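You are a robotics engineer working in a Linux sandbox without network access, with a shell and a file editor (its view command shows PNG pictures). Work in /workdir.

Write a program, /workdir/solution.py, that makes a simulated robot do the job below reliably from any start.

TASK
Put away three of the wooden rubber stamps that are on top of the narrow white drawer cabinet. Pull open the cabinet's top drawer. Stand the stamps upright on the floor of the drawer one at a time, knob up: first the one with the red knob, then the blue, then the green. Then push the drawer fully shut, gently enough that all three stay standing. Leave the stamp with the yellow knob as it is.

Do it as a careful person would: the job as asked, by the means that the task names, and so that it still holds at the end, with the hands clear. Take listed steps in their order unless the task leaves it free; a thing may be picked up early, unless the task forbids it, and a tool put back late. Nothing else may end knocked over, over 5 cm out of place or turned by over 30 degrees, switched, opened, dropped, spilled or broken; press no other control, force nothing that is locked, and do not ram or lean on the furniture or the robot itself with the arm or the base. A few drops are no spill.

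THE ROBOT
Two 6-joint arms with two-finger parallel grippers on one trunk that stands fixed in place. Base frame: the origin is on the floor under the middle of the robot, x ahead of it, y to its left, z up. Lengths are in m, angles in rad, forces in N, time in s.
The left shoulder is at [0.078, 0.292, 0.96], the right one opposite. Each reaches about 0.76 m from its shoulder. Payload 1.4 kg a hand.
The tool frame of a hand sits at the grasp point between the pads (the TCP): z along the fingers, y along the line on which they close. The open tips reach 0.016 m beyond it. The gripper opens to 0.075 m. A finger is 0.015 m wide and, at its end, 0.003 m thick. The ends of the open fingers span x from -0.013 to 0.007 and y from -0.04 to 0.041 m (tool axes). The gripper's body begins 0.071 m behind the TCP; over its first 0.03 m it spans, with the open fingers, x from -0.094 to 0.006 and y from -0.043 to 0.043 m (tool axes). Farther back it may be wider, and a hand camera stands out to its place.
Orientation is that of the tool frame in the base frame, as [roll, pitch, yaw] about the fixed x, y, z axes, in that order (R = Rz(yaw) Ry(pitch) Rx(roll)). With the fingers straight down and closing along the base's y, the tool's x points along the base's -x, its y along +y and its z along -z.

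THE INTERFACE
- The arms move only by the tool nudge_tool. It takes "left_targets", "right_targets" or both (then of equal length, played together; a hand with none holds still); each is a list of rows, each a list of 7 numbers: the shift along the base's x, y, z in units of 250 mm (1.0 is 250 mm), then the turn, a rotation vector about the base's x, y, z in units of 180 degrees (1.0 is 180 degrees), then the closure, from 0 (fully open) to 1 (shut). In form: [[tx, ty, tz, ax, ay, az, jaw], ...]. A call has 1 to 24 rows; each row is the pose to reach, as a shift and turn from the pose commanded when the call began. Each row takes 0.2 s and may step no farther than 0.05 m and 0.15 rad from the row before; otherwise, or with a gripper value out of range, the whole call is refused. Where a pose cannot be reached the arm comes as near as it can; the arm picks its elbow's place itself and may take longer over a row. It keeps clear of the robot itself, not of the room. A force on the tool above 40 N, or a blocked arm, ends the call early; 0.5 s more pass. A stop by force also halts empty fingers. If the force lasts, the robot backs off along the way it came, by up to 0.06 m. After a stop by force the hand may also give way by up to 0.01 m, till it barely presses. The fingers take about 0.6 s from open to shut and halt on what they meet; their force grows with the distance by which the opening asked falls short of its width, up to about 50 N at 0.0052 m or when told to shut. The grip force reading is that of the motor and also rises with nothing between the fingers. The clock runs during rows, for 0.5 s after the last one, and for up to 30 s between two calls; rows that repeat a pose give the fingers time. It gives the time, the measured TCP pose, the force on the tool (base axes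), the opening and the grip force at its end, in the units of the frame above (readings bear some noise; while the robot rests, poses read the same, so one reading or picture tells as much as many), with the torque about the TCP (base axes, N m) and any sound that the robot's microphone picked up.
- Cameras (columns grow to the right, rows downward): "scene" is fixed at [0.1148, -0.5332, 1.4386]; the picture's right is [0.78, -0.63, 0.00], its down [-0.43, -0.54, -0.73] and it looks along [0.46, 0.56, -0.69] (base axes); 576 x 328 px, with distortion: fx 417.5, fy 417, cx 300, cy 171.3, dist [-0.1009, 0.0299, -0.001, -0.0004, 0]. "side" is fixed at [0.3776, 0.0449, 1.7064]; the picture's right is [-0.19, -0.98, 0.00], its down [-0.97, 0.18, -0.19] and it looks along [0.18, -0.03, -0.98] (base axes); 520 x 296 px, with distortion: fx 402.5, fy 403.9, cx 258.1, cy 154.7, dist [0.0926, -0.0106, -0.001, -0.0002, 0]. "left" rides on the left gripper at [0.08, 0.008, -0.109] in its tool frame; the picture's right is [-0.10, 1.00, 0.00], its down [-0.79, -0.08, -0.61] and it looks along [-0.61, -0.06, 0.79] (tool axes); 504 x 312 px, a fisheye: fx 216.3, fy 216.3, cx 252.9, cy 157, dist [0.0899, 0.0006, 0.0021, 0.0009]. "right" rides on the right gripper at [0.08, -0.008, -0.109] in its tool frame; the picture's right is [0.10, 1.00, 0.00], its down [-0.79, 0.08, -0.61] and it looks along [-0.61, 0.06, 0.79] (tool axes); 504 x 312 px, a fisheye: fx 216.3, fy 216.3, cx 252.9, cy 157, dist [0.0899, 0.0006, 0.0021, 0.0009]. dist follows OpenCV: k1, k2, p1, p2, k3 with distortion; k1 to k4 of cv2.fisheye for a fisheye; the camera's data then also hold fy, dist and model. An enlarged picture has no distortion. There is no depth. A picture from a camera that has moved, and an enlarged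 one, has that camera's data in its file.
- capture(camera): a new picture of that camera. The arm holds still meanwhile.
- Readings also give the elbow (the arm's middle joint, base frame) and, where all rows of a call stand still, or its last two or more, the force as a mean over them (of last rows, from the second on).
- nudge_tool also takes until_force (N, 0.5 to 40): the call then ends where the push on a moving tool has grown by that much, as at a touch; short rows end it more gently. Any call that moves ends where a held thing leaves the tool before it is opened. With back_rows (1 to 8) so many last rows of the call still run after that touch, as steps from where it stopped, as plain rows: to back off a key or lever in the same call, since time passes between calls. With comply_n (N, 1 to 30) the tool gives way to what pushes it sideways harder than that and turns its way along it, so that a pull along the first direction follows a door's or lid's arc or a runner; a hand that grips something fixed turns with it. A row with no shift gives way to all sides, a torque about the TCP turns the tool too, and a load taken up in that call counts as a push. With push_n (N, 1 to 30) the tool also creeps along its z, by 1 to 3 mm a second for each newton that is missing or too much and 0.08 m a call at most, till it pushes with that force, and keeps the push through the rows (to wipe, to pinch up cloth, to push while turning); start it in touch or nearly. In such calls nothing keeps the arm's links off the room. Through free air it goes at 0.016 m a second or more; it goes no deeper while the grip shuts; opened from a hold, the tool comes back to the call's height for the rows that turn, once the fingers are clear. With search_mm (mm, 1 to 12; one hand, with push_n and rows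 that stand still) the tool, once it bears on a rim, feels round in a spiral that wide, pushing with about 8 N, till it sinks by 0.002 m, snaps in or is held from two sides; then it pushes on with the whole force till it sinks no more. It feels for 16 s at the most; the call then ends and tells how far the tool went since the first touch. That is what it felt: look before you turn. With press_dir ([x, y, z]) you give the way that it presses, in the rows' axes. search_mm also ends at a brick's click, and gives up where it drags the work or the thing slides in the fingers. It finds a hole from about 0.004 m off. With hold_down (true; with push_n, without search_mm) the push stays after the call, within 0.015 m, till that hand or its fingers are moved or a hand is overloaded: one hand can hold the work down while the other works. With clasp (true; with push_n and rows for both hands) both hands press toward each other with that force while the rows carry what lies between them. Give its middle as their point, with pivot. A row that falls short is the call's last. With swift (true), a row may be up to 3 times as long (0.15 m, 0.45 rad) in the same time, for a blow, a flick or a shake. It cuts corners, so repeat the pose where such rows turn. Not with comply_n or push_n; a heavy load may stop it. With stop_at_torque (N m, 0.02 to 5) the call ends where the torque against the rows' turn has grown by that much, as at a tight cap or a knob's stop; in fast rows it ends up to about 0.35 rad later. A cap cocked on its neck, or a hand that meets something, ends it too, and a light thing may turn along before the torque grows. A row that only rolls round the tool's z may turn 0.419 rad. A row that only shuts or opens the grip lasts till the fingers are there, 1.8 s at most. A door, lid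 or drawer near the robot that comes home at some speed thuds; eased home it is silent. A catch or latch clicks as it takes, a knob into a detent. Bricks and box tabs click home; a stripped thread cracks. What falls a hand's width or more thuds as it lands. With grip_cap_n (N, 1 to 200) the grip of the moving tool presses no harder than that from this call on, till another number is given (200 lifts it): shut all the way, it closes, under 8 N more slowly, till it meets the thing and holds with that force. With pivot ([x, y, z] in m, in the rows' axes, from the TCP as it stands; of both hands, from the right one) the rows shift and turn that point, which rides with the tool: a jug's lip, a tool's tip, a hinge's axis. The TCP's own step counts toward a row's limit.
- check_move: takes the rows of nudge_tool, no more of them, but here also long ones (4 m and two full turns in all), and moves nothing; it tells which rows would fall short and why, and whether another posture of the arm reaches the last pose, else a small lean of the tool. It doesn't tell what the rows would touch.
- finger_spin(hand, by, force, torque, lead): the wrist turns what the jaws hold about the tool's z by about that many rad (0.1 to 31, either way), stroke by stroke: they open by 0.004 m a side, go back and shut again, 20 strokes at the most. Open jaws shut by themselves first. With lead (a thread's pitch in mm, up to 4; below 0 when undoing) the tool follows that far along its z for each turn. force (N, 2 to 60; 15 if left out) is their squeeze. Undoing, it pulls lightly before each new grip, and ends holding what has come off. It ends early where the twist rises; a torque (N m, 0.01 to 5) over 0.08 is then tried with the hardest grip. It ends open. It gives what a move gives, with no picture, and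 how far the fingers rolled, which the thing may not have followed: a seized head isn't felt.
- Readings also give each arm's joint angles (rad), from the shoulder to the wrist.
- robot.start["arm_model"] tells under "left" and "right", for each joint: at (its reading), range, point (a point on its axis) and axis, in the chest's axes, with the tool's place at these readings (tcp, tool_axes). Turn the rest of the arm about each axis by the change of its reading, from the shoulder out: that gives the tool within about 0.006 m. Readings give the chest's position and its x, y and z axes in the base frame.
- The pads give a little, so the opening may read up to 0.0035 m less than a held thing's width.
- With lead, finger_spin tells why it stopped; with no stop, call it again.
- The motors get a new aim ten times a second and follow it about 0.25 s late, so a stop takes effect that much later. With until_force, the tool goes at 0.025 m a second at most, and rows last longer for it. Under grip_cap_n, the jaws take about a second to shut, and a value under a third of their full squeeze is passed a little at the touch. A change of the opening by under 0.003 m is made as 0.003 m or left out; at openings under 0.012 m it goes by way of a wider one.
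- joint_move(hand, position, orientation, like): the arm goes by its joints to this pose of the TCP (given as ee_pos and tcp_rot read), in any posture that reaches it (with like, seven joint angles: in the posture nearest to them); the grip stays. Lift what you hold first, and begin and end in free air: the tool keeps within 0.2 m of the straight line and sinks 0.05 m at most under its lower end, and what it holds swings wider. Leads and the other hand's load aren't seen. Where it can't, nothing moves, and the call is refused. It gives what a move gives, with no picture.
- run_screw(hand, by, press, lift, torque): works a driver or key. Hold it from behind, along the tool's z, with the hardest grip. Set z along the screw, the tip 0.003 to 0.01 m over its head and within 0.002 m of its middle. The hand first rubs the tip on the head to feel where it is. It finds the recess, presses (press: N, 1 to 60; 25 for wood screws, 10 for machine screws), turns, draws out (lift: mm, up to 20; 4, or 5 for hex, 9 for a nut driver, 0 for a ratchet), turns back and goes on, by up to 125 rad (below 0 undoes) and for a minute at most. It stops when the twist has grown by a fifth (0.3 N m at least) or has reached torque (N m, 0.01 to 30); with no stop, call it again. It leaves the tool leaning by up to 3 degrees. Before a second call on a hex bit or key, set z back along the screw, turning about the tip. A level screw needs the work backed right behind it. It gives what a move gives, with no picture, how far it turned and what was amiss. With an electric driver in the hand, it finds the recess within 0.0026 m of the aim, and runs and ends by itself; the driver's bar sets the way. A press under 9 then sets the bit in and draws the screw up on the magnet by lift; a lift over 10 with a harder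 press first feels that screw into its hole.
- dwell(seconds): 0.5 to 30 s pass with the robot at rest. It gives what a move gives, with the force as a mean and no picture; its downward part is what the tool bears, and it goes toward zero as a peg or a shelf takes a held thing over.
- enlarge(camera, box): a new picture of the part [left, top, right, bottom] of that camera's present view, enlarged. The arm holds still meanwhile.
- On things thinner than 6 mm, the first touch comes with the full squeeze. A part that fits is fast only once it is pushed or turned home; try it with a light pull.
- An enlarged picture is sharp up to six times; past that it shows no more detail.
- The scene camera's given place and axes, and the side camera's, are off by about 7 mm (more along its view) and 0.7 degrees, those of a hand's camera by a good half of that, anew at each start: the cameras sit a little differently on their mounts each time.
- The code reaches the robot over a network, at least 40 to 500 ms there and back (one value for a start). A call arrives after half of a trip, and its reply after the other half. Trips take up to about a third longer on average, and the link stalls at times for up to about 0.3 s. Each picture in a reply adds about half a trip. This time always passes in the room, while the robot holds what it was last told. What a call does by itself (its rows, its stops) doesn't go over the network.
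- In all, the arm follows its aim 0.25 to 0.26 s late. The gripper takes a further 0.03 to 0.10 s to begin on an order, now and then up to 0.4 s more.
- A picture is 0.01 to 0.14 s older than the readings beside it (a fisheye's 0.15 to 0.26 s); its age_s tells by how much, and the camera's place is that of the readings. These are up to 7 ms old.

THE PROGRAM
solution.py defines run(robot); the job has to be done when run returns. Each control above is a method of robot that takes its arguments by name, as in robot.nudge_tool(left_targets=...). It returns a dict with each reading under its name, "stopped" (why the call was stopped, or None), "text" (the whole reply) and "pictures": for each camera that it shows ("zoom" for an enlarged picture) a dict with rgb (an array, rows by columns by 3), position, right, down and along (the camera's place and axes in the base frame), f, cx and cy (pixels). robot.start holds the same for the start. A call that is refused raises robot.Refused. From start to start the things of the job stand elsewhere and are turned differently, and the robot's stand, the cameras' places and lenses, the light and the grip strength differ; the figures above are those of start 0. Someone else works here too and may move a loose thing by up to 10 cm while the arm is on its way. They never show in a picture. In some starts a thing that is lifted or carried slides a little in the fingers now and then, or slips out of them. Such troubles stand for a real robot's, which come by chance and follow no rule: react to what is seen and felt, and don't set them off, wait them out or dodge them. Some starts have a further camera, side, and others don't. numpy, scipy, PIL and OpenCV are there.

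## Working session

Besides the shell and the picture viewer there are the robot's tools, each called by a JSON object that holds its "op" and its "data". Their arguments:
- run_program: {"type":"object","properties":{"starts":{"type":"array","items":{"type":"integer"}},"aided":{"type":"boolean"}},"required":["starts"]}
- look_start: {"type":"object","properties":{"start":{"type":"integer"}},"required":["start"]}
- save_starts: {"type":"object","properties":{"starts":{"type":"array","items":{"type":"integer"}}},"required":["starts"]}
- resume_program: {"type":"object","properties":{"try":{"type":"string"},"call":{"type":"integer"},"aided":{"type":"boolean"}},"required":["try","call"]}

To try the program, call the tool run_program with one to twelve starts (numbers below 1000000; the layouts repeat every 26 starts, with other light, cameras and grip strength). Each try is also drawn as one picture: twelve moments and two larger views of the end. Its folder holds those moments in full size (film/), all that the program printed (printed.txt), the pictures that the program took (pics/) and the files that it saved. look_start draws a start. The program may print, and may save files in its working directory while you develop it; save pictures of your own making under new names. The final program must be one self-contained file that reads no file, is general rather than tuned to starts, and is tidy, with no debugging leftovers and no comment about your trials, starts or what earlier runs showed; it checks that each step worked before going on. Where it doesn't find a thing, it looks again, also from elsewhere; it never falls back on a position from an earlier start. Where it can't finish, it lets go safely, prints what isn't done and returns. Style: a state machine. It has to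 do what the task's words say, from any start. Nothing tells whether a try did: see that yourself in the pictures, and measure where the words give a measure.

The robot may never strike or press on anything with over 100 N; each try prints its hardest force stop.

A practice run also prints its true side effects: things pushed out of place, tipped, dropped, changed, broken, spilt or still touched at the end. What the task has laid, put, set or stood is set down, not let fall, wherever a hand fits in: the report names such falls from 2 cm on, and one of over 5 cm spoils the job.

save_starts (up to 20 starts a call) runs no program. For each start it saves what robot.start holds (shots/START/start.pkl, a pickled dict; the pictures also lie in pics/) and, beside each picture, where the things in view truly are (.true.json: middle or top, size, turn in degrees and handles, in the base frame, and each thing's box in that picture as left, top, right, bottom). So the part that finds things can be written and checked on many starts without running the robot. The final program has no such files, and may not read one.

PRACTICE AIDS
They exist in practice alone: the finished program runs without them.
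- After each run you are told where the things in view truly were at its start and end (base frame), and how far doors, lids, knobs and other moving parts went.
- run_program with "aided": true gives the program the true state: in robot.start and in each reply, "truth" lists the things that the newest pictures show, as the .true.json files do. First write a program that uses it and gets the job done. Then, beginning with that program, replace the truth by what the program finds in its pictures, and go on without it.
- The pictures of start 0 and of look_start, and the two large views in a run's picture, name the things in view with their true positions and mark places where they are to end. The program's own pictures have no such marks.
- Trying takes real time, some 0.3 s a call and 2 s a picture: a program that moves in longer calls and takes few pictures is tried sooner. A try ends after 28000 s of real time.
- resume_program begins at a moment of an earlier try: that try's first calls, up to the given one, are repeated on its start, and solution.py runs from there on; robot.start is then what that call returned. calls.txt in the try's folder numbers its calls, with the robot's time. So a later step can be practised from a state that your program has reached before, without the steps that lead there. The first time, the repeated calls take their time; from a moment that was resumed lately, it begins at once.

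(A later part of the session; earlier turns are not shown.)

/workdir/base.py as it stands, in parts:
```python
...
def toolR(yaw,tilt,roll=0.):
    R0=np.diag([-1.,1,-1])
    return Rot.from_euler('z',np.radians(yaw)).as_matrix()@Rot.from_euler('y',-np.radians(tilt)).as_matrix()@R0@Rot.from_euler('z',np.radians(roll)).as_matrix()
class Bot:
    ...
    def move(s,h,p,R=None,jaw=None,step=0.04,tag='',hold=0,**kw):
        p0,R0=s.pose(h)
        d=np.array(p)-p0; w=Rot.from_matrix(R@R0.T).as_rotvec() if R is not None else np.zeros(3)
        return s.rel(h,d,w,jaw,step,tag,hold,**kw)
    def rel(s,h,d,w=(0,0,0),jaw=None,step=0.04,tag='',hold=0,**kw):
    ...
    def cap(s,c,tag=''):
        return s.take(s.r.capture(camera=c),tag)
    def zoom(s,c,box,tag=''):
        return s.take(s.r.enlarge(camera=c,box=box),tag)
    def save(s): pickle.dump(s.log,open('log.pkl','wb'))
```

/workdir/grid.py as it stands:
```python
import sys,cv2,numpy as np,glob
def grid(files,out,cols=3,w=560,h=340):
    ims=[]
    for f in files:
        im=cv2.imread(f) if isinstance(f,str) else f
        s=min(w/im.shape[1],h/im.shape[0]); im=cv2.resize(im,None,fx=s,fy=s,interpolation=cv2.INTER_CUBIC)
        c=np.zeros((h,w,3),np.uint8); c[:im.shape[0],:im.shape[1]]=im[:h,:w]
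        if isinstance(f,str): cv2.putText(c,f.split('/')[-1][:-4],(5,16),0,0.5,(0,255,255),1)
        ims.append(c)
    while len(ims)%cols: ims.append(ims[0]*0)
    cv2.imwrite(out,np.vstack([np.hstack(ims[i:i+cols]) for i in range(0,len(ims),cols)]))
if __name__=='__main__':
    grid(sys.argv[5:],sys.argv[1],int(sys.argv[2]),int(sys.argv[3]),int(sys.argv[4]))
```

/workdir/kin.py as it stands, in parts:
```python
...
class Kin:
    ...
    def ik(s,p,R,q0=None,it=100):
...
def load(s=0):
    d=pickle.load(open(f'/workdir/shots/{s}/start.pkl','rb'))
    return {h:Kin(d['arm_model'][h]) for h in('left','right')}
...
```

View /workdir/v/g.png

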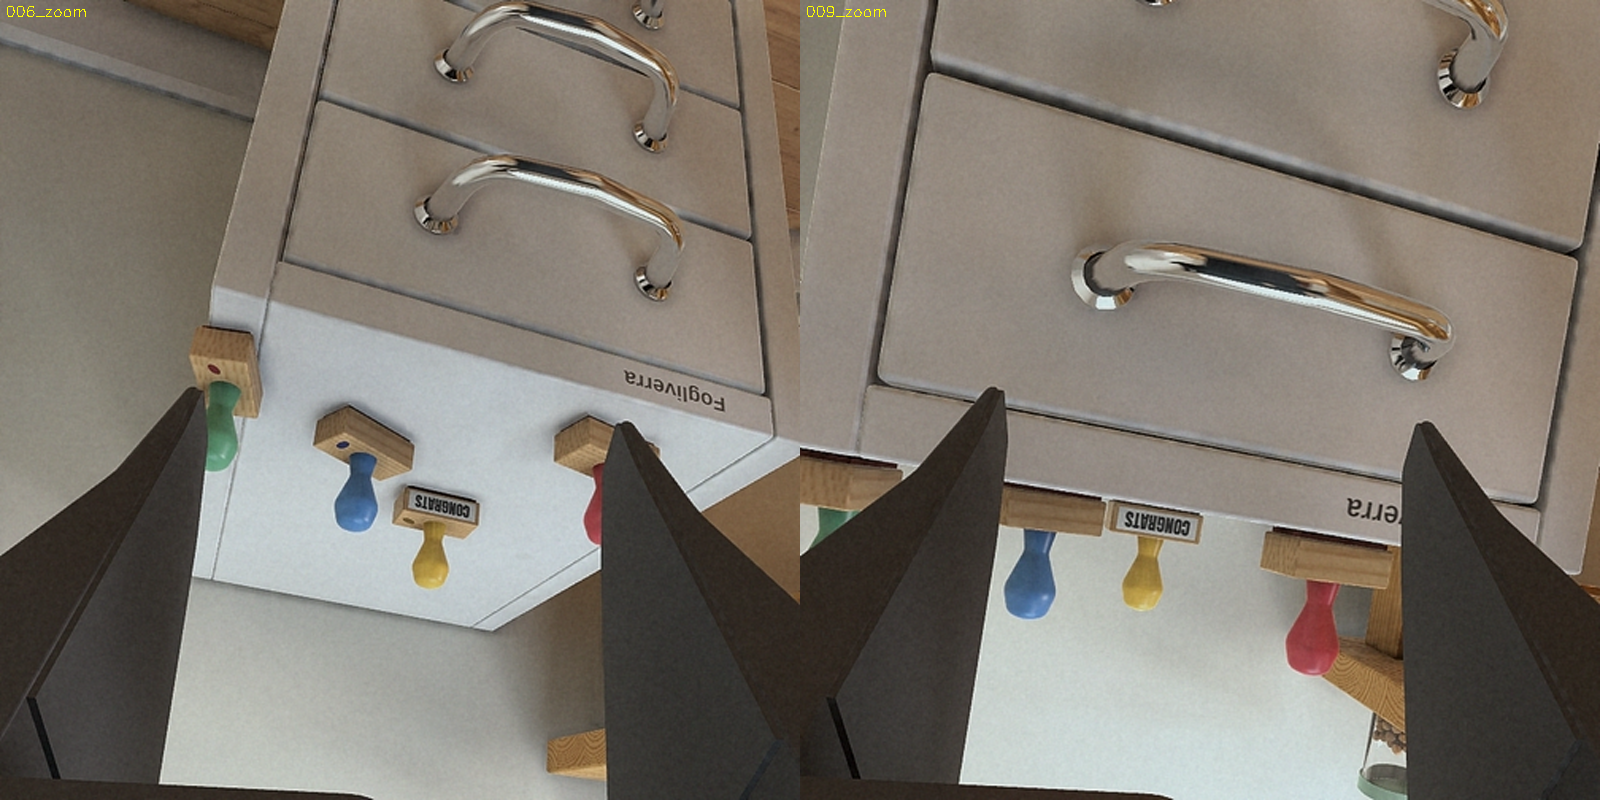

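```bash
cd /workdir; cat > t1.py <<'E'
from kin import *
np.set_printoptions(precision=2,suppress=True,linewidth=200)
K=load()['right']
def hR(phi,lam):
    # camera to the right (-y), closing along x
    R0=np.array([[0,-1,0],[-1,0,0],[0,0,-1.]]).T
    return Rot.from_euler('y',-np.radians(phi)).as_matrix()@Rot.from_euler('x',np.radians(lam)).as_matrix()@R0
print(np.linalg.det(hR(0,0)),hR(30,30)[:,2])
for p in [(0.607,0.03),(0.607,0.08),(0.557,0.08),(0.507,0.03),(0.4,0.03),(0.3,0.03),(0.24,0.03),(0.24,0.08)]:
    print(p)
    for phi in (0,15,30,40,50,60):
        o=[]
        for lam in (0,15,25,35,45):
            q,e=K.ik(np.array([*p,0.552]),hR(phi,lam))
            m=np.minimum(q-K.rng[:,0],K.rng[:,1]-q); m[2]=q[2]-0.24
            o.append('   --   ' if e>1e-3 else '%.2f j%d '%(m.min(),m.argmin()+1))
        print('   ',phi,*o)
E
python3 t1.py
```

```text
1.0 [ 0.43  0.5  -0.75]
(0.607, 0.03)
    0    --       --       --       --       --   
    15    --       --       --       --       --   
    30    --       --       --    0.10 j3  0.15 j2 
    40    --       --    0.17 j2  0.23 j2  0.21 j2 
    50    --       --    0.17 j2  0.20 j2  0.17 j2 
    60    --       --    0.08 j2  0.10 j2  0.08 j2 
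(0.607, 0.08)
    0    --       --       --       --       --   
    15    --       --       --       --       --   
    30    --       --       --       --       --   
    40    --       --       --       --       --   
    50    --       --       --       --       --   
    60    --       --       --       --       --   
(0.557, 0.08)
    0    --       --       --       --       --   
    15    --       --       --       --       --   
    30    --       --    0.00 j3  0.27 j2  0.28 j2 
    40    --       --    0.24 j2  0.29 j2  0.28 j2 
    50    --    0.05 j2  0.21 j2  0.24 j2  0.22 j2 
    60    --       --    0.11 j2  0.14 j2  0.12 j2 
(0.507, 0.03)
    0    --       --       --    0.30 j2  0.36 j2 
    15    --    0.35 j2  0.46 j2  0.50 j2  0.49 j2 
    30 0.21 j2  0.47 j2  0.51 j2  0.52 j2  0.48 j2 
    40 0.30 j2  0.45 j2  0.48 j2  0.47 j2  0.44 j2 
    50 0.28 j2  0.39 j2  0.41 j2  0.39 j2  0.36 j2 
    60 0.20 j2  0.29 j2  0.30 j2  0.29 j2  0.26 j2 
(0.4, 0.03)
    0 0.20 j3  0.55 j2  0.62 j2  0.64 j2  0.63 j2 
    15 0.49 j2  0.64 j2  0.68 j2  0.67 j2  0.63 j2 
    30 0.53 j2  0.63 j2  0.64 j2  0.62 j2  0.50 j4 
    40 0.51 j2  0.58 j2  0.57 j2  0.47 j4  0.30 j4 
    50 0.45 j2  0.49 j2  0.48 j2  0.29 j4  0.13 j4 
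    60 0.36 j2  0.38 j2  0.29 j4  0.12 j4     --   
(0.3, 0.03)
    0 0.59 j2  0.72 j2  0.75 j2  0.74 j2  0.69 j2 
    15 0.64 j2  0.74 j2  0.75 j2  0.71 j4  0.46 j4 
    30 0.63 j2  0.69 j2  0.68 j2  0.44 j4  0.20 j4 
    40 0.58 j2  0.63 j2  0.55 j4  0.27 j4  0.05 j4 
    50 0.52 j2  0.54 j2  0.39 j4  0.12 j4     --   
    60 0.43 j2  0.42 j2  0.23 j4     --       --   
(0.24, 0.03)
    0 0.66 j2  0.77 j2  0.79 j2  0.75 j2  0.53 j4 
    15 0.69 j2  0.77 j2  0.76 j2  0.57 j4  0.28 j4 
    30 0.65 j2  0.71 j2  0.67 j4  0.35 j4  0.07 j4 
    40 0.60 j2  0.64 j2  0.55 j4  0.23 j4     --   
    50 0.53 j2  0.56 j2  0.44 j4  0.11 j4     --   
    60 0.44 j2  0.45 j2  0.31 j4     --       --   
(0.24, 0.08)
    0 0.53 j2  0.70 j2  0.74 j2  0.73 j2  0.66 j4 
    15 0.58 j2  0.71 j2  0.74 j2  0.71 j2  0.45 j4 
    30 0.56 j2  0.67 j2  0.67 j2  0.55 j4  0.27 j4 
    40 0.51 j2  0.61 j2  0.61 j2  0.44 j4  0.16 j4 
    50 0.44 j2  0.53 j2  0.52 j2  0.32 j4  0.05 j4 
    60 0.35 j2  0.43 j2  0.41 j2  0.20 j4     --   
```

```bash
cd /workdir; cat >> base.py <<'E'
def hR(phi,lam,side=-1):
    R0=np.array([[0,side,0],[side,0,0],[0,0,-1.]]).T
    return Rot.from_euler('y',-np.radians(phi)).as_matrix()@Rot.from_euler('x',-side*np.radians(lam)).as_matrix()@R0
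def proj(c,P):
    P=np.atleast_2d(P)-np.array(c['position']); X=P@np.array([c['right'],c['down'],c['along']]).T
    if c.get('model')=='fisheye':
        uv,_=cv2.fisheye.projectPoints(X[None].astype(float),np.zeros(3),np.zeros(3),np.array([[c['f'],0,c['cx']],[0,c['fy'],c['cy']],[0,0,1.]]),np.array(c['dist'],float)); return uv[0]
    uv,_=cv2.projectPoints(X.astype(float),np.zeros(3),np.zeros(3),np.array([[c['f'],0,c['cx']],[0,c.get('fy',c['f']),c['cy']],[0,0,1.]]),np.array(c.get('dist',[0,0,0,0,0]),float)); return uv[:,0]
def zoomat(b,cam,P,half,tag=''):
    u,v=proj(b.r.start['pictures'][cam],P)[0]
    H,W=b.r.start['pictures'][cam]['rgb'].shape[:2]
    u=np.clip(u,half,W-half); v=np.clip(v,half,H-half)
    return b.zoom(cam,[int(u-half),int(v-half),int(u+half),int(v+half)],tag)
E
cat > exp2.py <<'E'
def run(robot):
    b=Bot(robot)
    T={t['name']:t for t in robot.start['truth']}
    H=np.array(T['top drawer']['handles'][0])
    try:
        zoomat(b,'scene',H+[0.2,0,0.06],110); zoomat(b,'side',H+[0.2,0,0.06],90)
        R=hR(35,25)
        b.move('right',H+[-0.12,-0.08,0.2],R,tag='a')
        b.zoom('right',[110,10,390,290])
        b.move('right',H-0.07*R[:,2],R,jaw=0.5,tag='pre'); b.move('right',H-0.07*R[:,2],R,tag='pre')
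        b.zoom('right',[150,40,350,240]); zoomat(b,'scene',H+[-0.08,0,0.1],90)
        b.move('right',H,R,step=0.01,tag='in',until_force=15); b.move('right',H,R,step=0.01,tag='in')
        b.zoom('right',[150,40,350,240]); zoomat(b,'scene',H+[-0.03,0,0.05],55)
        b.rel('right',[0,0,0],jaw=1,hold=2,tag='grip')
        b.zoom('right',[150,40,350,240])
        for i in range(5):
            o=b.rel('right',[-0.025,0,0],step=0.008,tag='pull'); print(o['text'] if i==0 else '')
        b.zoom('right',[110,10,390,290])
        for i in range(4):
            o=b.rel('right',[-0.035,0,0],w=[0,np.radians(8),0],step=0.008,tag='pull')
        b.zoom('right',[110,10,390,290])
        b.rel('right',[0,0,0],jaw=0.5,hold=2,tag='open')
        b.rel('right',[0,-0.05,0.12],tag='up')
        b.move('right',[0.35,-0.3,0.85],toolR(0,20),jaw=0)
        zoomat(b,'scene',H+[-0.1,0,0.0],90); zoomat(b,'side',H+[-0.1,0,0.0],80)
        b.move('right',[0.42,-0.0,0.70],toolR(20,25),jaw=0)
        b.cap('right'); b.zoom('right',[110,10,390,290])
    finally: b.save()
E
cat base.py exp2.py > solution.py
```

```text
(no output)
```

{"op": "run_program", "data": {"starts": [9], "aided": true}}

```text
start 9: the program ran to its end; ended at 41 s after 33 calls; force stops 0; side effects: none; picture: runs/004_start9/film.png
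truly, at the start (base frame, m): top drawer middle [0.715, 0.03, 0.537], slid to 0.0 (shut 0.0, open 0.315); thanks stamp middle [0.63, 0.08, 0.648], turned 76.0 degrees; for you stamp middle [0.676, -0.028, 0.648], turned 61.0 degrees; hello stamp middle [0.641, -0.098, 0.648], turned 12.0 degrees; green-backed scouring sponge middle [0.53, 0.275, 0.756]; wooden gift tag middle [0.41, 0.405, 0.741], turned -85.0 degrees; paint brush middle [0.58, 0.346, 0.745], turned 3.0 degrees; wooden plaque middle [0.54, 0.435, 0.743], turned -86.0 degrees; wooden gift tag middle [0.415, 0.5, 0.741], turned -96.0 degrees; paint pot lid middle [0.67, 0.285, 0.776], turned -90.0 degrees; paint pot middle [0.67, 0.285, 0.76], turned -90.0 degrees
truly, at the end (base frame, m): top drawer middle [0.484, 0.03, 0.537], slid to 0.2305 (shut 0.0, open 0.315); thanks stamp middle [0.63, 0.08, 0.648], turned 76.0 degrees; top drawer inside top [0.557, 0.03, 0.516], turned -90.0 degrees; for you stamp middle [0.676, -0.028, 0.648], turned 61.0 degrees; hello stamp middle [0.641, -0.098, 0.648], turned 12.0 degrees; green-backed scouring sponge middle [0.53, 0.275, 0.756]; wooden gift tag middle [0.41, 0.405, 0.741], turned -85.0 degrees; congrats stamp middle [0.739, 0.03, 0.648], turned -90.0 degrees; paint brush middle [0.58, 0.346, 0.745], turned 3.0 degrees; wooden plaque middle [0.54, 0.435, 0.743], turned -86.0 degrees; wooden gift tag middle [0.415, 0.5, 0.741], turned -96.0 degrees; paint pot lid middle [0.67, 0.285, 0.776], turned -90.0 degrees; paint pot middle [0.67, 0.285, 0.76], turned -90.0 degrees; second drawer middle [0.715, 0.03, 0.441], slid to 0.0 (shut 0.0, open 0.315)
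truly, parts that move: top drawer slides from 0 (shut) to 315 (open) mm: 0 at the start, 0 to 230.5 on the way, 230.5 at the end; second drawer slides from 0 (shut) to 315 (open) mm: 0 at the start, 0 to 0 on the way, 0 at the end; third drawer slides from 0 (shut) to 315 (open) mm: 0 at the start, 0 to 0 on the way, 0 at the end; fourth drawer slides from 0 (shut) to 315 (open) mm: 0 at the start, 0 to 0 on the way, 0 at the end
p [0.5594, 0.0287, 0.5509] rot [-2.483, 0.354, -1.307] F [-9.7, -6.4, 8.1] w 0.038 0.0 []
in right t 12.4 p [0.5574, 0.029, 0.5501] rot [-2.487, 0.353, -1.307] F [2.9, 1.3, -0.5] w 0.038 0.1 []
grip right t 14.7 p [0.5552, 0.0291, 0.5487] rot [-2.499, 0.368, -1.333] F [-1.4, -1.0, 1.2] w 0.0119 59.3 []
pull right t 16.5 p [0.5473, 0.0313, 0.5503] rot [-2.41, 0.4, -1.297] F [16.8, 8.7, -11.8] w 0.0115 58.8 []
time_s: 16.5
left_ee_pos: [0.3431, 0.1973, 0.9341]
left_tcp_rot: [3.137, 0.004, 3.141]
left_wrist_force: [-0.3, 0.1, 0.0]
left_ft_torque: [0.0, 0.0, 0.02]
left_gripper_width: 0.0751
left_finger_force: 0.0
left_joint angles: [0.307, 0.281, 0.0, 1.686, 1.173, 1.578, 0.307]
left_elbow: [0.1489, 0.272, 1.2139]
right_ee_pos: [0.5473, 0.0313, 0.5503]
right_tcp_rot: [-2.41, 0.4, -1.297]
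right_wrist_force: [16.8, 8.7, -11.8]
right_ft_torque: [0.02, -0.07, -0.22]
right_gripper_width: 0.0115
right_finger_force: 58.8
right_joint angles: [0.654, 1.653, 0.0, 1.115, -0.442, 1.55, -1.026]
right_elbow: [0.285, -0.128, 0.938]
right joints allow a turn about the tool's z of: [3.142, -0.873]
chest position: [0.0006, 0.0001, 0.96]
chest axes: [[1.0, 0.0, -0.0005], [0.0, 1.0, -0.0001], [0.0005, 0.0001, 1.0]]
pull right t 18.1 p [0.5144, 0.0311, 0.5493] rot [-2.452, 0.393, -1.318] F [5.7, 3.4, -2.2] w 0.0115 59.2 []

pull right t 19.6 p [0.4884, 0.0312, 0.549] rot [-2.454, 0.393, -1.318] F [6.0, 3.3, -2.3] w 0.0115 58.9 []

pull right t 21.1 p [0.4632, 0.0318, 0.549] rot [-2.458, 0.393, -1.32] F [4.8, 2.7, -0.6] w 0.0115 58.9 []

pull right t 22.6 p [0.4391, 0.032, 0.5487] rot [-2.463, 0.393, -1.323] F [4.2, 2.3, -0.5] w 0.0115 59.1 []

pull right t 24.7 p [0.4089, 0.0328, 0.5488] rot [-2.588, 0.414, -1.367] F [5.3, 5.2, -6.6] w 0.0117 59.3 []
pull right t 26.4 p [0.3766, 0.0334, 0.5487] rot [-2.724, 0.429, -1.419] F [4.4, 2.8, -0.7] w 0.0117 58.6 []
pull right t 28.2 p [0.3472, 0.0335, 0.5491] rot [-2.855, 0.442, -1.47] F [5.0, 1.9, -0.5] w 0.0119 59.0 []
pull right t 29.9 p [0.3184, 0.034, 0.5494] rot [-2.976, 0.443, -1.516] F [4.5, 1.1, -0.1] w 0.0119 59.3 []
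open right t 32.1 p [0.3055, 0.0307, 0.5465] rot [-3.035, 0.438, -1.532] F [1.8, 1.1, -3.1] w 0.038 0.7 []
up right t 33.7 p [0.2921, -0.0209, 0.664] rot [-3.091, 0.429, -1.552] F [1.1, 2.7, -3.2] w 0.0378 0.1 []
 right t 37.0 p [0.346, -0.301, 0.849] rot [3.135, 0.338, -3.124] F [-1.9, 1.0, -3.1] w 0.0749 0.1 []
 right t 40.2 p [0.4215, -0.0008, 0.707] rot [3.133, 0.457, -2.808] F [-2.4, -2.7, 1.5] w 0.0749 0.1 []
```

```bash
cd /workdir; cat runs/004_start9/printed.txt | head -8; python3 grid.py v/g.png 4 440 440 $(ls runs/004_start9/pics/*.png | grep -v 000_ ); python3 -c "
import pickle
L=pickle.load(open('runs/004_start9/log.pkl','rb'))
for t,o in L: 
  print(t,[(x.get('now'),x['handles']) for x in o['truth'] if x['name']=='top drawer'],o.get('right_ee_pos'))
print([x for x in o['truth'] if 'inside' in x['name']])
"
```

```text
a right t 4.3 p [0.4383, -0.0481, 0.7563] rot [-2.482, 0.354, -1.313] F [0.0, 0.8, 1.8] w 0.0751 0.1 []
pre right t 6.4 p [0.5193, 0.0024, 0.607] rot [-2.471, 0.36, -1.306] F [-6.2, -2.7, 5.8] w 0.038 0.1 []
pre right t 7.3 p [0.5203, 0.0003, 0.6033] rot [-2.484, 0.35, -1.304] F [-4.2, -2.4, 4.0] w 0.038 0.2 []
in right t 11.5 p [0.5594, 0.0287, 0.5509] rot [-2.483, 0.354, -1.307] F [-9.7, -6.4, 8.1] w 0.038 0.0 []
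in right t 12.4 p [0.5574, 0.029, 0.5501] rot [-2.487, 0.353, -1.307] F [2.9, 1.3, -0.5] w 0.038 0.1 []
grip right t 14.7 p [0.5552, 0.0291, 0.5487] rot [-2.499, 0.368, -1.333] F [-1.4, -1.0, 1.2] w 0.0119 59.3 []
pull right t 16.5 p [0.5473, 0.0313, 0.5503] rot [-2.41, 0.4, -1.297] F [16.8, 8.7, -11.8] w 0.0115 58.8 []
time_s: 16.5
 [(0.0, [[0.557, 0.03, 0.552]])] None
 [(0.0, [[0.557, 0.03, 0.552]])] None
a [(0.0, [[0.557, 0.03, 0.552]])] [0.4383, -0.0481, 0.7563]
 [(0.0, [[0.557, 0.03, 0.552]])] None
pre [(0.0, [[0.557, 0.03, 0.552]])] [0.5193, 0.0024, 0.607]
pre [(0.0, [[0.557, 0.03, 0.552]])] [0.5203, 0.0003, 0.6033]
 [(0.0, [[0.557, 0.03, 0.552]])] None
 [(0.0, [[0.557, 0.03, 0.552]])] None
in [(0.0, [[0.557, 0.03, 0.552]])] [0.5594, 0.0287, 0.5509]
in [(0.0, [[0.557, 0.03, 0.552]])] [0.5574, 0.029, 0.5501]
 [(0.0, [[0.557, 0.03, 0.552]])] None
 [(0.0, [[0.557, 0.03, 0.552]])] None
grip [(0.0, [[0.557, 0.03, 0.552]])] [0.5552, 0.0291, 0.5487]
 [(0.0, [[0.557, 0.03, 0.552]])] None
pull [(0.007, [[0.55, 0.03, 0.552]])] [0.5473, 0.0313, 0.5503]
pull [(0.0395, [[0.518, 0.03, 0.552]])] [0.5144, 0.0311, 0.5493]
pull [(0.065, [[0.492, 0.03, 0.552]])] [0.4884, 0.0312, 0.549]
pull [(0.0896, [[0.467, 0.03, 0.552]])] [0.4632, 0.0318, 0.549]
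pull [(0.1133, [[0.444, 0.03, 0.552]])] [0.4391, 0.032, 0.5487]
 [(0.1133, [[0.444, 0.03, 0.552]])] None
pull [(0.1415, [[0.415, 0.03, 0.552]])] [0.4089, 0.0328, 0.5488]
pull [(0.1719, [[0.385, 0.03, 0.552]])] [0.3766, 0.0334, 0.5487]
pull [(0.199, [[0.358, 0.03, 0.552]])] [0.3472, 0.0335, 0.5491]
pull [(0.2266, [[0.33, 0.03, 0.552]])] [0.3184, 0.034, 0.5494]
 [(0.2266, [[0.33, 0.03, 0.552]])] None
open [(0.227, [[0.33, 0.03, 0.552]])] [0.3055, 0.0307, 0.5465]
up [(0.2305, [[0.326, 0.03, 0.552]])] [0.2921, -0.0209, 0.664]
 [(0.2305, [[0.326, 0.03, 0.552]])] [0.346, -0.301, 0.849]
 [(0.2305, [[0.326, 0.03, 0.552]])] None
 [(0.2305, [[0.326, 0.03, 0.552]])] None
 [(0.2305, [[0.326, 0.03, 0.552]])] [0.4215, -0.0008, 0.707]
 [(0.2305, [[0.326, 0.03, 0.552]])] None
 [(0.2305, [[0.326, 0.03, 0.552]])] None
[{'name': 'top drawer inside', 'top': [0.557, 0.03, 0.516], 'size': [0.2, 0.342], 'yaw': -90.0}]
```

View /workdir/v/g.png

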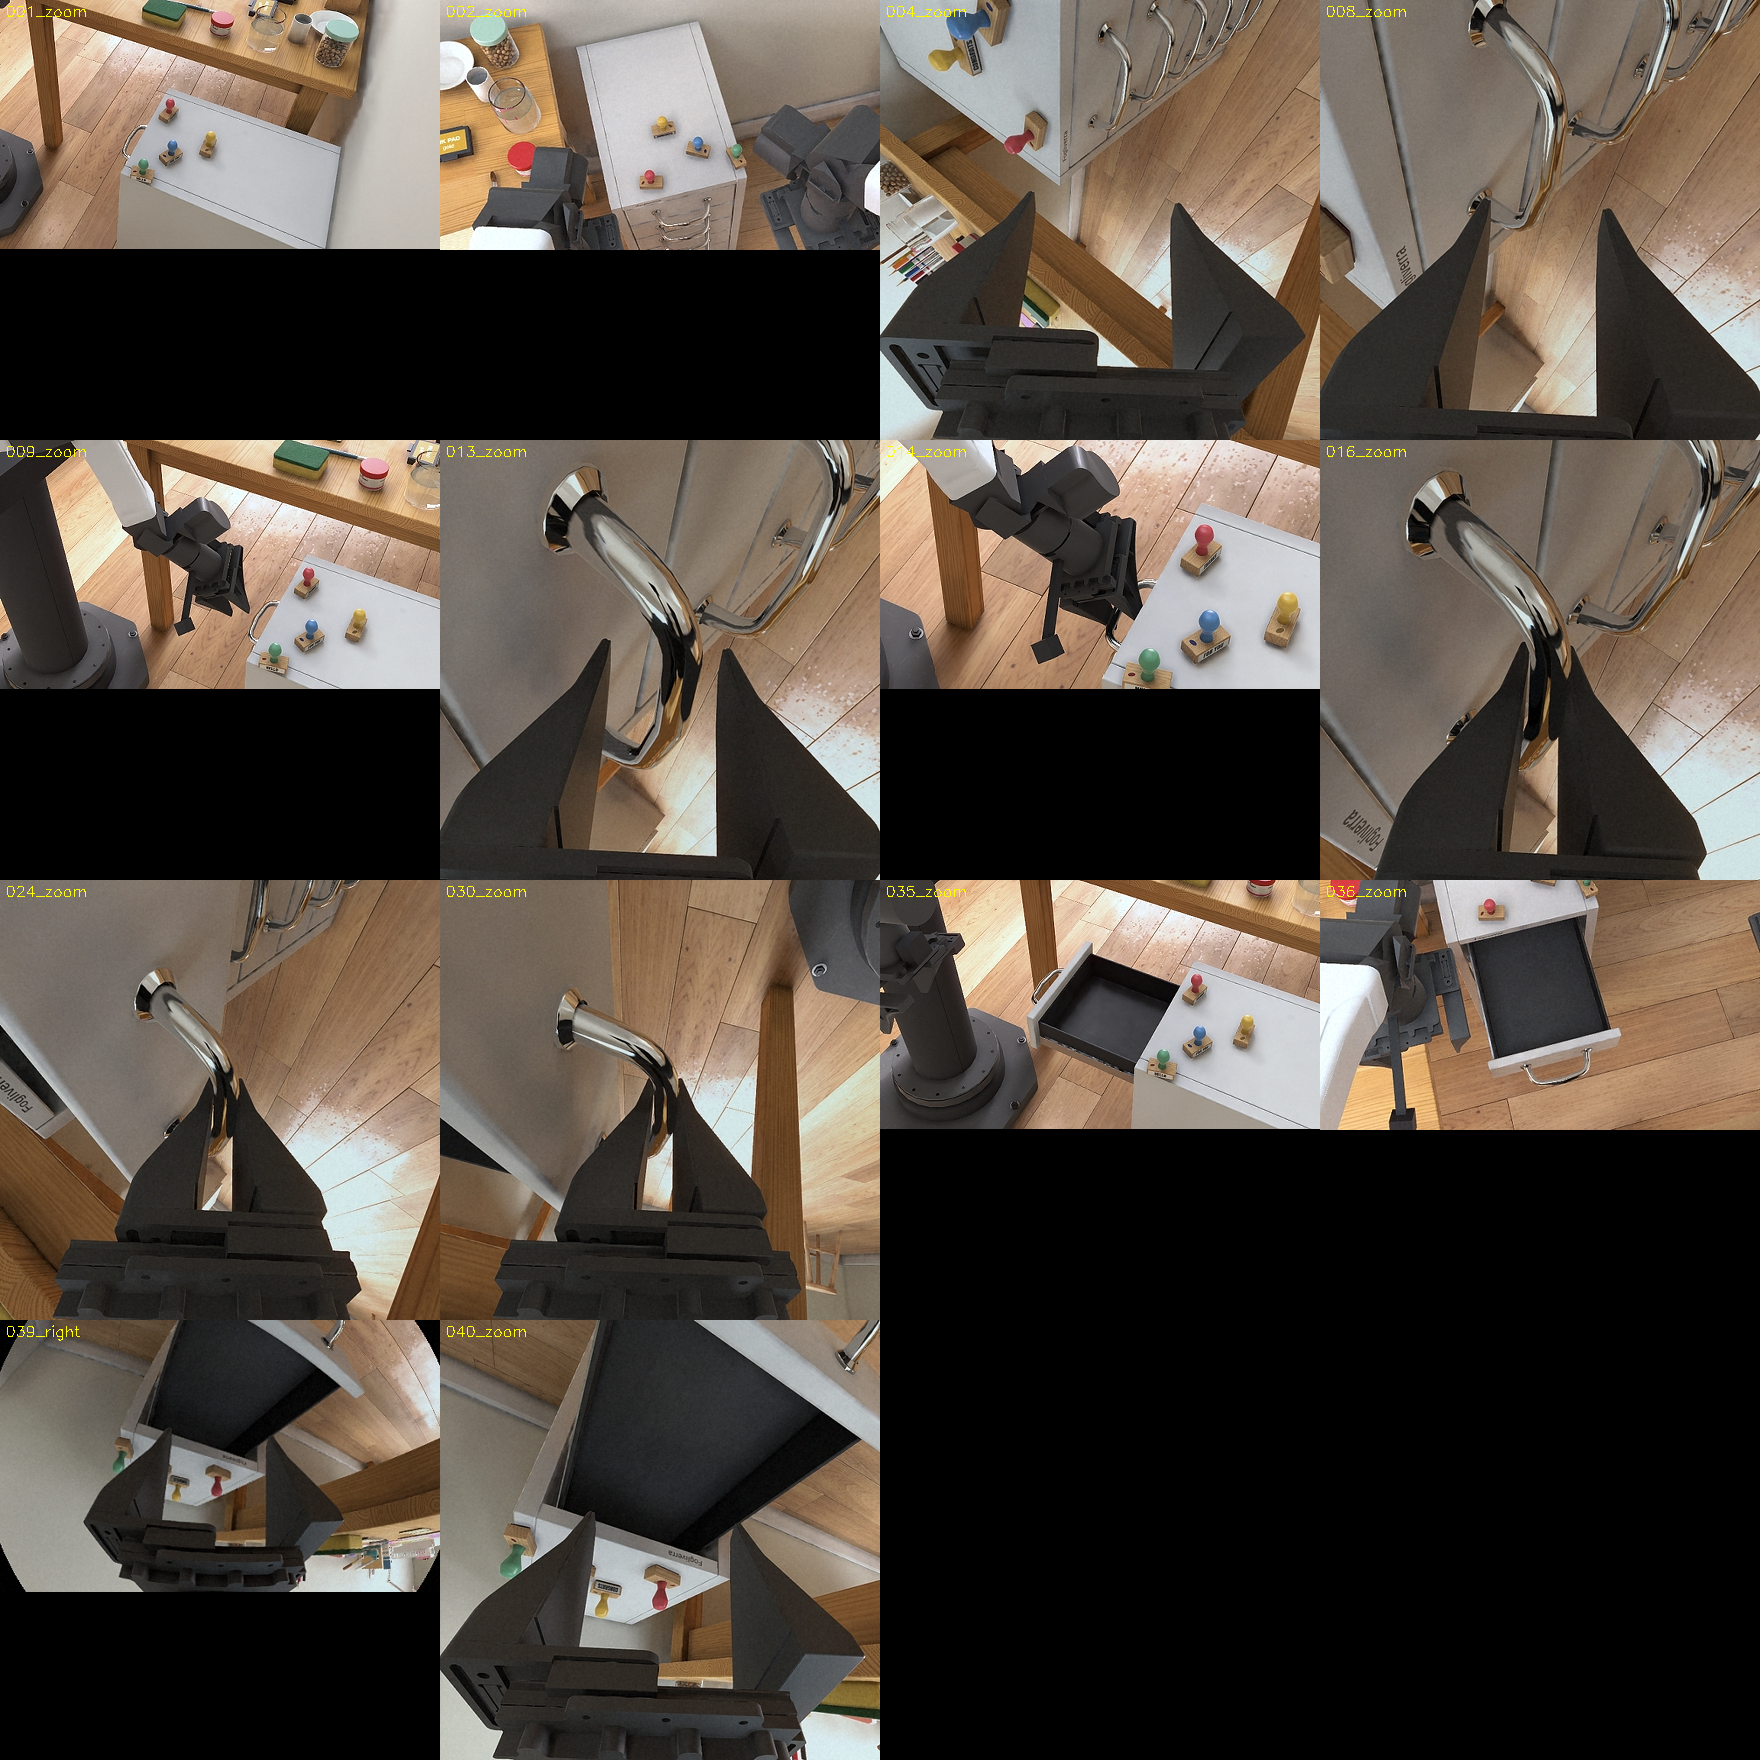

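```bash
cd /workdir; cat > exp3.py <<'E'
def run(robot):
    b=Bot(robot)
    T={t['name']:t for t in robot.start['truth']}
    H=np.array([0.557,0.03,0.552])
    try:
        b.zoom('right',[130,0,380,250])
        b.move('right',[0.52,-0.03,0.78],toolR(20,20),jaw=0); b.zoom('right',[110,0,390,280])
        b.move('right',[0.60,-0.03,0.76],toolR(20,40),jaw=0); b.zoom('right',[110,0,390,280])
        b.move('right',[0.53,-0.0,0.68],toolR(20,50),jaw=0); b.zoom('right',[110,0,390,280])
        b.move('right',[0.50,0.03,0.66],toolR(0,50),jaw=0); b.zoom('right',[110,0,390,280]); b.cap('right')
        b.move('right',[0.54,0.03,0.585],toolR(0,50),jaw=0.5,step=0.02); b.zoom('right',[110,0,390,280]); b.cap('right')
        zoomat(b,'scene',H+[-0.1,0,0.07],75); zoomat(b,'side',H+[-0.08,0,0.05],55)
        b.move('right',[0.50,0.03,0.75],toolR(0,50),jaw=0)
        b.move('right',[0.35,-0.3,0.85],toolR(0,20),jaw=0)
        b.move('left',[0.52,0.08,0.80],toolR(-20,20),jaw=0); b.zoom('left',[110,0,390,280])
        b.move('left',[0.60,0.08,0.76],toolR(-20,40),jaw=0); b.zoom('left',[110,0,390,280])
        b.move('left',[0.55,0.05,0.70],toolR(-20,50),jaw=0); b.zoom('left',[110,0,390,280])
        b.cap('right')
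    finally: b.save()
E
cat base.py exp3.py > solution.py; tail -4 runs/004_start9/calls.txt
```

```text
30 37.6 s enlarge
31 40.2 s nudge_tool
32 40.4 s capture
33 40.8 s enlarge
```

{"op": "resume_program", "data": {"try": "004_start9", "call": 31, "aided": true}}

```text
start 9: the program crashed; ended at 51 s after 13 calls; force stops 0; side effects: cabinet drawer6 is still touched; picture: runs/005_start9/film.png
truly, at the start (base frame, m): top drawer middle [0.715, 0.03, 0.537], slid to 0.0 (shut 0.0, open 0.315); thanks stamp middle [0.63, 0.08, 0.648], turned 76.0 degrees; for you stamp middle [0.676, -0.028, 0.648], turned 61.0 degrees; hello stamp middle [0.641, -0.098, 0.648], turned 12.0 degrees; green-backed scouring sponge middle [0.53, 0.275, 0.756]; wooden gift tag middle [0.41, 0.405, 0.741], turned -85.0 degrees; paint brush middle [0.58, 0.346, 0.745], turned 3.0 degrees; wooden plaque middle [0.54, 0.435, 0.743], turned -86.0 degrees; wooden gift tag middle [0.415, 0.5, 0.741], turned -96.0 degrees; paint pot lid middle [0.67, 0.285, 0.776], turned -90.0 degrees; paint pot middle [0.67, 0.285, 0.76], turned -90.0 degrees
truly, at the end (base frame, m): top drawer middle [0.487, 0.03, 0.537], slid to 0.2272 (shut 0.0, open 0.315); thanks stamp middle [0.63, 0.08, 0.648], turned 76.0 degrees; top drawer inside top [0.561, 0.03, 0.516], turned -90.0 degrees; for you stamp middle [0.676, -0.028, 0.648], turned 61.0 degrees; hello stamp middle [0.641, -0.098, 0.648], turned 12.0 degrees; congrats stamp middle [0.739, 0.03, 0.648], turned -90.0 degrees; second drawer middle [0.715, 0.03, 0.441], slid to 0.0 (shut 0.0, open 0.315); green-backed scouring sponge middle [0.53, 0.275, 0.756]; wooden gift tag middle [0.41, 0.405, 0.741],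 turned -85.0 degrees; third drawer middle [0.715, 0.03, 0.345], slid to 0.0 (shut 0.0, open 0.315); paint pot middle [0.67, 0.285, 0.76], turned -90.0 degrees; paint pot lid middle [0.67, 0.285, 0.776], turned -90.0 degrees; paint brush middle [0.58, 0.346, 0.745], turned 3.0 degrees; wooden plaque middle [0.54, 0.435, 0.743], turned -86.0 degrees; wooden gift tag middle [0.415, 0.5, 0.741], turned -96.0 degrees; fourth drawer middle [0.715, 0.03, 0.249], slid to 0.0 (shut 0.0, open 0.315)
truly, parts that move: top drawer slides from 0 (shut) to 315 (open) mm: 0 at the start, 0 to 230.5 on the way, 227.2 at the end; second drawer slides from 0 (shut) to 315 (open) mm: 0 at the start, 0 to 0 on the way, 0 at the end; third drawer slides from 0 (shut) to 315 (open) mm: 0 at the start, 0 to 0 on the way, 0 at the end; fourth drawer slides from 0 (shut) to 315 (open) mm: 0 at the start, 0 to 0 on the way, 0 at the end
 right t 42.2 p [0.5211, -0.0281, 0.7803] rot [-3.133, 0.353, -2.794] F [-12.4, -6.0, 1.0] w 0.0749 0.1 []
 right t 44.0 p [0.6017, -0.0291, 0.7633] rot [3.135, 0.693, -2.796] F [-4.7, -3.2, 2.7] w 0.0749 0.0 []
 right t 45.7 p [0.5345, 0.004, 0.6848] rot [3.133, 0.887, -2.794] F [0.8, 0.4, 3.0] w 0.0749 0.0 []
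 right t 47.4 p [0.4954, 0.0257, 0.6548] rot [-3.136, 0.859, -3.136] F [-1.1, -1.3, 3.7] w 0.0749 0.1 []
 right t 49.8 p [0.5362, 0.0379, 0.5941] rot [-3.117, 0.85, -3.096] F [-8.2, -5.0, 12.7] w 0.0378 0.0 []
Traceback (most recent call last):
  File "solution.py", line 60, in run
    zoomat(b,'scene',H+[-0.1,0,0.07],75); zoomat(b,'side',H+[-0.08,0,0.05],55)
    ~~~~~~^^^^^^^^^^^^^^^^^^^^^^^^^^^^^^
  File "solution.py", line 45, in zoomat
    u,v=proj(b.r.start['pictures'][cam],P)[0]
             ~~~~~~~~~~~~~~~~~~~~~^^^^^
KeyError: 'scene'
```

```bash
cd /workdir; ls runs/005_start9/pics/; python3 grid.py v/g.png 3 600 600 $(ls runs/005_start9/pics/*zoom.png | tail -6 )
```

```text
040_zoom.json
040_zoom.png
042_zoom.json
042_zoom.png
044_zoom.json
044_zoom.png
047_zoom.json
047_zoom.png
049_zoom.json
049_zoom.png
050_right.json
050_right.png
052_zoom.json
052_zoom.png
053_right.json
053_right.png
```

View /workdir/v/g.png

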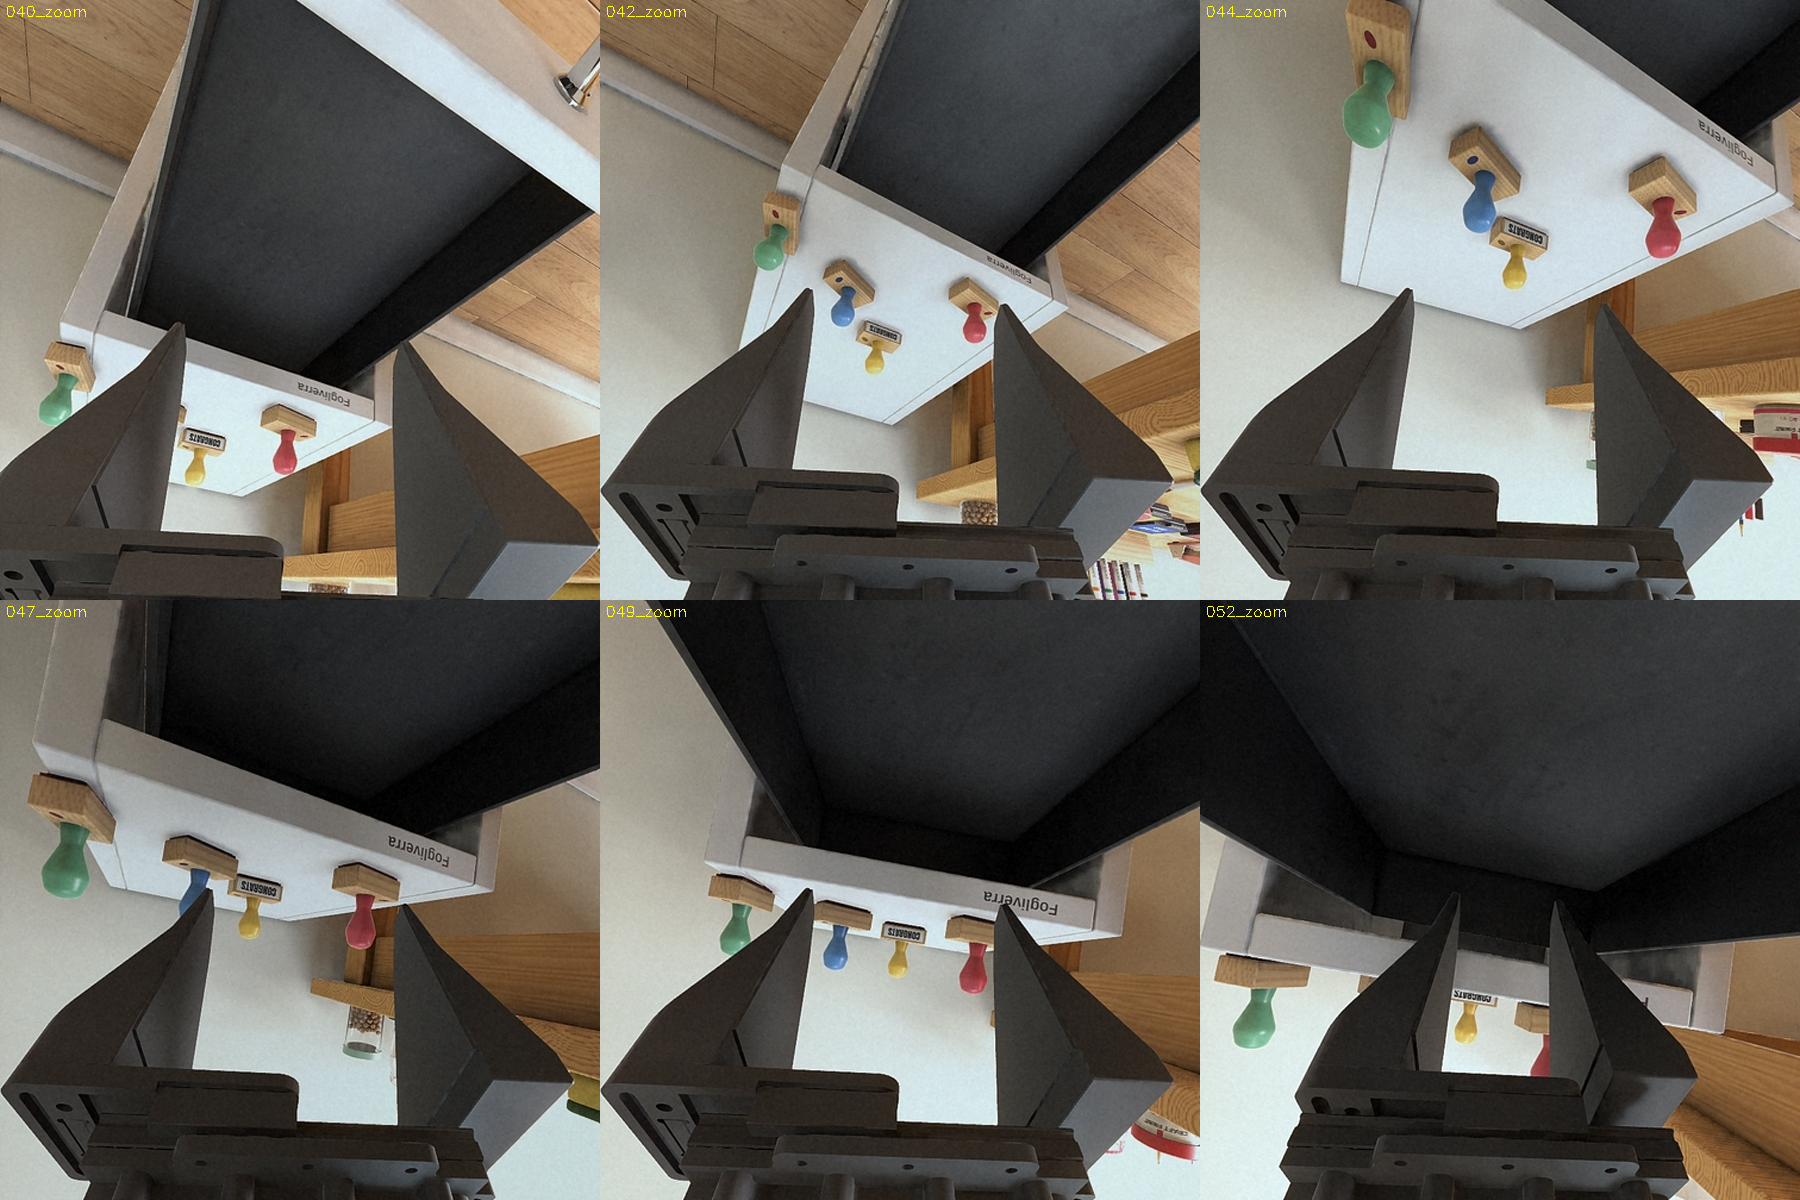

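```bash
cd /workdir; cat > ba1.py <<'E'
import json,numpy as np
from scipy.optimize import least_squares
from scipy.spatial.transform import Rotation as Rot
np.set_printoptions(precision=4,suppress=True,linewidth=200)
V={
'005_start9/pics/042':(600,dict(FR=(180,166),FL=(467,306),BL=(289,424),bR=(217,166),g=(169,251),b=(243,313),y=(275,362),r=(375,329))),
'005_start9/pics/044':(600,dict(BR=(142,280),BL=(319,329),FL=(593,203),sL=(577,194),bL=(573,166),g=(168,119),b=(279,215),y=(314,277),r=(463,241))),
'005_start9/pics/047':(600,dict(FR=(34,141),sR=(98,160),bR=(105,119),FL=(495,290),sL=(475,284),bL=(477,256),BR=(113,290),g=(66,275),y=(249,329),r=(360,335))),
'005_start9/pics/049':(600,dict(FR=(105,258),sR=(141,266),bR=(146,237),FL=(522,336),sL=(492,331),bL=(494,300),g=(135,340),b=(236,359),y=(298,369),r=(373,380))),
'005_start9/pics/040':(600,dict(FR=(60,332),sR=(97,341),bR=(103,310),FL=(389,428),sL=(374,424),bL=(375,399),BL=(241,496),g=(55,409),y=(194,476),r=(286,463))),
'003_start9/pics/006':(800,dict(FR=(212,287),sR=(270,303),bR=(277,262),sL=(774,437),bL=(771,398),BL=(494,630),sBR=(212,580),dRt=(285,260),dRb=(319,100),dLb=(752,241),dLt=(764,393),hR=(436,215),hL=(653,284),b=(355,511),y=(430,572))),
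'003_start9/pics/009':(800,dict(bR=(70,384),sR=(60,452),FL=(782,573),bL=(740,510),dRt=(80,380),dRb=(129,72),dLb=(779,258),dLt=(737,503),hR=(304,280),hL=(614,358),b=(229,598),y=(343,594),r=(511,650))),
}
names='xf W Wi D T hz xd Wd zt zb hw'.split()
p0=[0.6,0.14,0.12,0.38,0.02,0.046,0.598,0.117,0.598,0.505,0.055]
def pts(p):
    xf,W,Wi,D,T,hz,xd,Wd,zt,zb,hw=p; y=0.03; z=0.62
    return dict(FR=(xf,y-W,z),FL=(xf,y+W,z),BL=(xf+D,y+W,z),BR=(xf+D,y-W,z),sR=(xf,y-Wi,z),sL=(xf,y+Wi,z),bR=(xf,y-Wi,z-T),bL=(xf,y+Wi,z-T),sBR=(xf+D,y-Wi,z),
      g=(0.641,-0.098,z+hz),b=(0.676,-0.028,z+hz),r=(0.63,0.08,z+hz),y=(0.739,0.03,z+hz),dRt=(xd,y-Wd,zt),dRb=(xd,y-Wd,zb),dLt=(xd,y+Wd,zt),dLb=(xd,y+Wd,zb),hR=(xd-0.002,y-hw,0.552),hL=(xd-0.002,y+hw,0.552))
C=[json.load(open(f'runs/{k}_zoom.json')) for k in V]
def res(x,pr=False):
    P=pts(x[:len(p0)]); o=[]
    for i,(k,(sz,d)) in enumerate(V.items()):
        c=C[i]; e=x[len(p0)+6*i:][:6]
        R=np.array([c['right'],c['down'],c['along']])@Rot.from_rotvec(e[3:]).as_matrix().T
        X=(np.array([P[n] for n in d])-c['position']-e[:3])@R.T
        uv=X[:,:2]/X[:,2:]*c['f']+[c['cx'],c['cy']]
        r=uv-((np.array(list(d.values()))+.5)*504/sz-.5)
        if pr: print(k,'dp',e[:3],'drot deg',np.degrees(e[3:]),'rms',r.std().round(2), c['f'],c['cx'],c['cy'])
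        o+=list(r.ravel())+list(e[:3]/0.02)+list(e[3:]/0.1)
    return np.array(o)
s=least_squares(res,np.r_[p0,np.zeros(6*len(V))],loss='soft_l1')
res(s.x,True); print(dict(zip(names,s.x.round(4).tolist())))
E
python3 ba1.py
```

```text
005_start9/pics/042 dp [ 0.0069 -0.0042  0.0026] drot deg [-2.6681  0.2315  2.7234] rms 1.27 297.7 258.4 289.6
005_start9/pics/044 dp [ 0.0057 -0.0014  0.0026] drot deg [-4.2411 -0.0038  1.9844] rms 0.8 297.7 258.4 289.6
005_start9/pics/047 dp [ 0.0087 -0.004   0.0072] drot deg [-4.9441  0.8322  0.7149] rms 0.93 297.7 258.4 289.6
005_start9/pics/049 dp [ 0.0096 -0.0077  0.0052] drot deg [-5.1385  1.0974  0.8493] rms 0.72 297.7 258.4 289.6
005_start9/pics/040 dp [ 0.0102 -0.0101 -0.0027] drot deg [-3.4592 -0.6259  2.7294] rms 2.11 342.8 246.7 325.8
003_start9/pics/006 dp [ 0.0084 -0.0068 -0.0002] drot deg [-3.7222  0.0336  2.1229] rms 0.58 489.3 260.0 322.5
003_start9/pics/009 dp [ 0.0097 -0.0097  0.0049] drot deg [-4.787   0.6556  0.8786] rms 1.21 489.3 260.0 322.5
{'xf': 0.5986, 'W': 0.1396, 'Wi': 0.1174, 'D': 0.4011, 'T': 0.0209, 'hz': 0.0464, 'xd': 0.5994, 'Wd': 0.1153, 'zt': 0.5966, 'zb': 0.5037, 'hw': 0.055}
```

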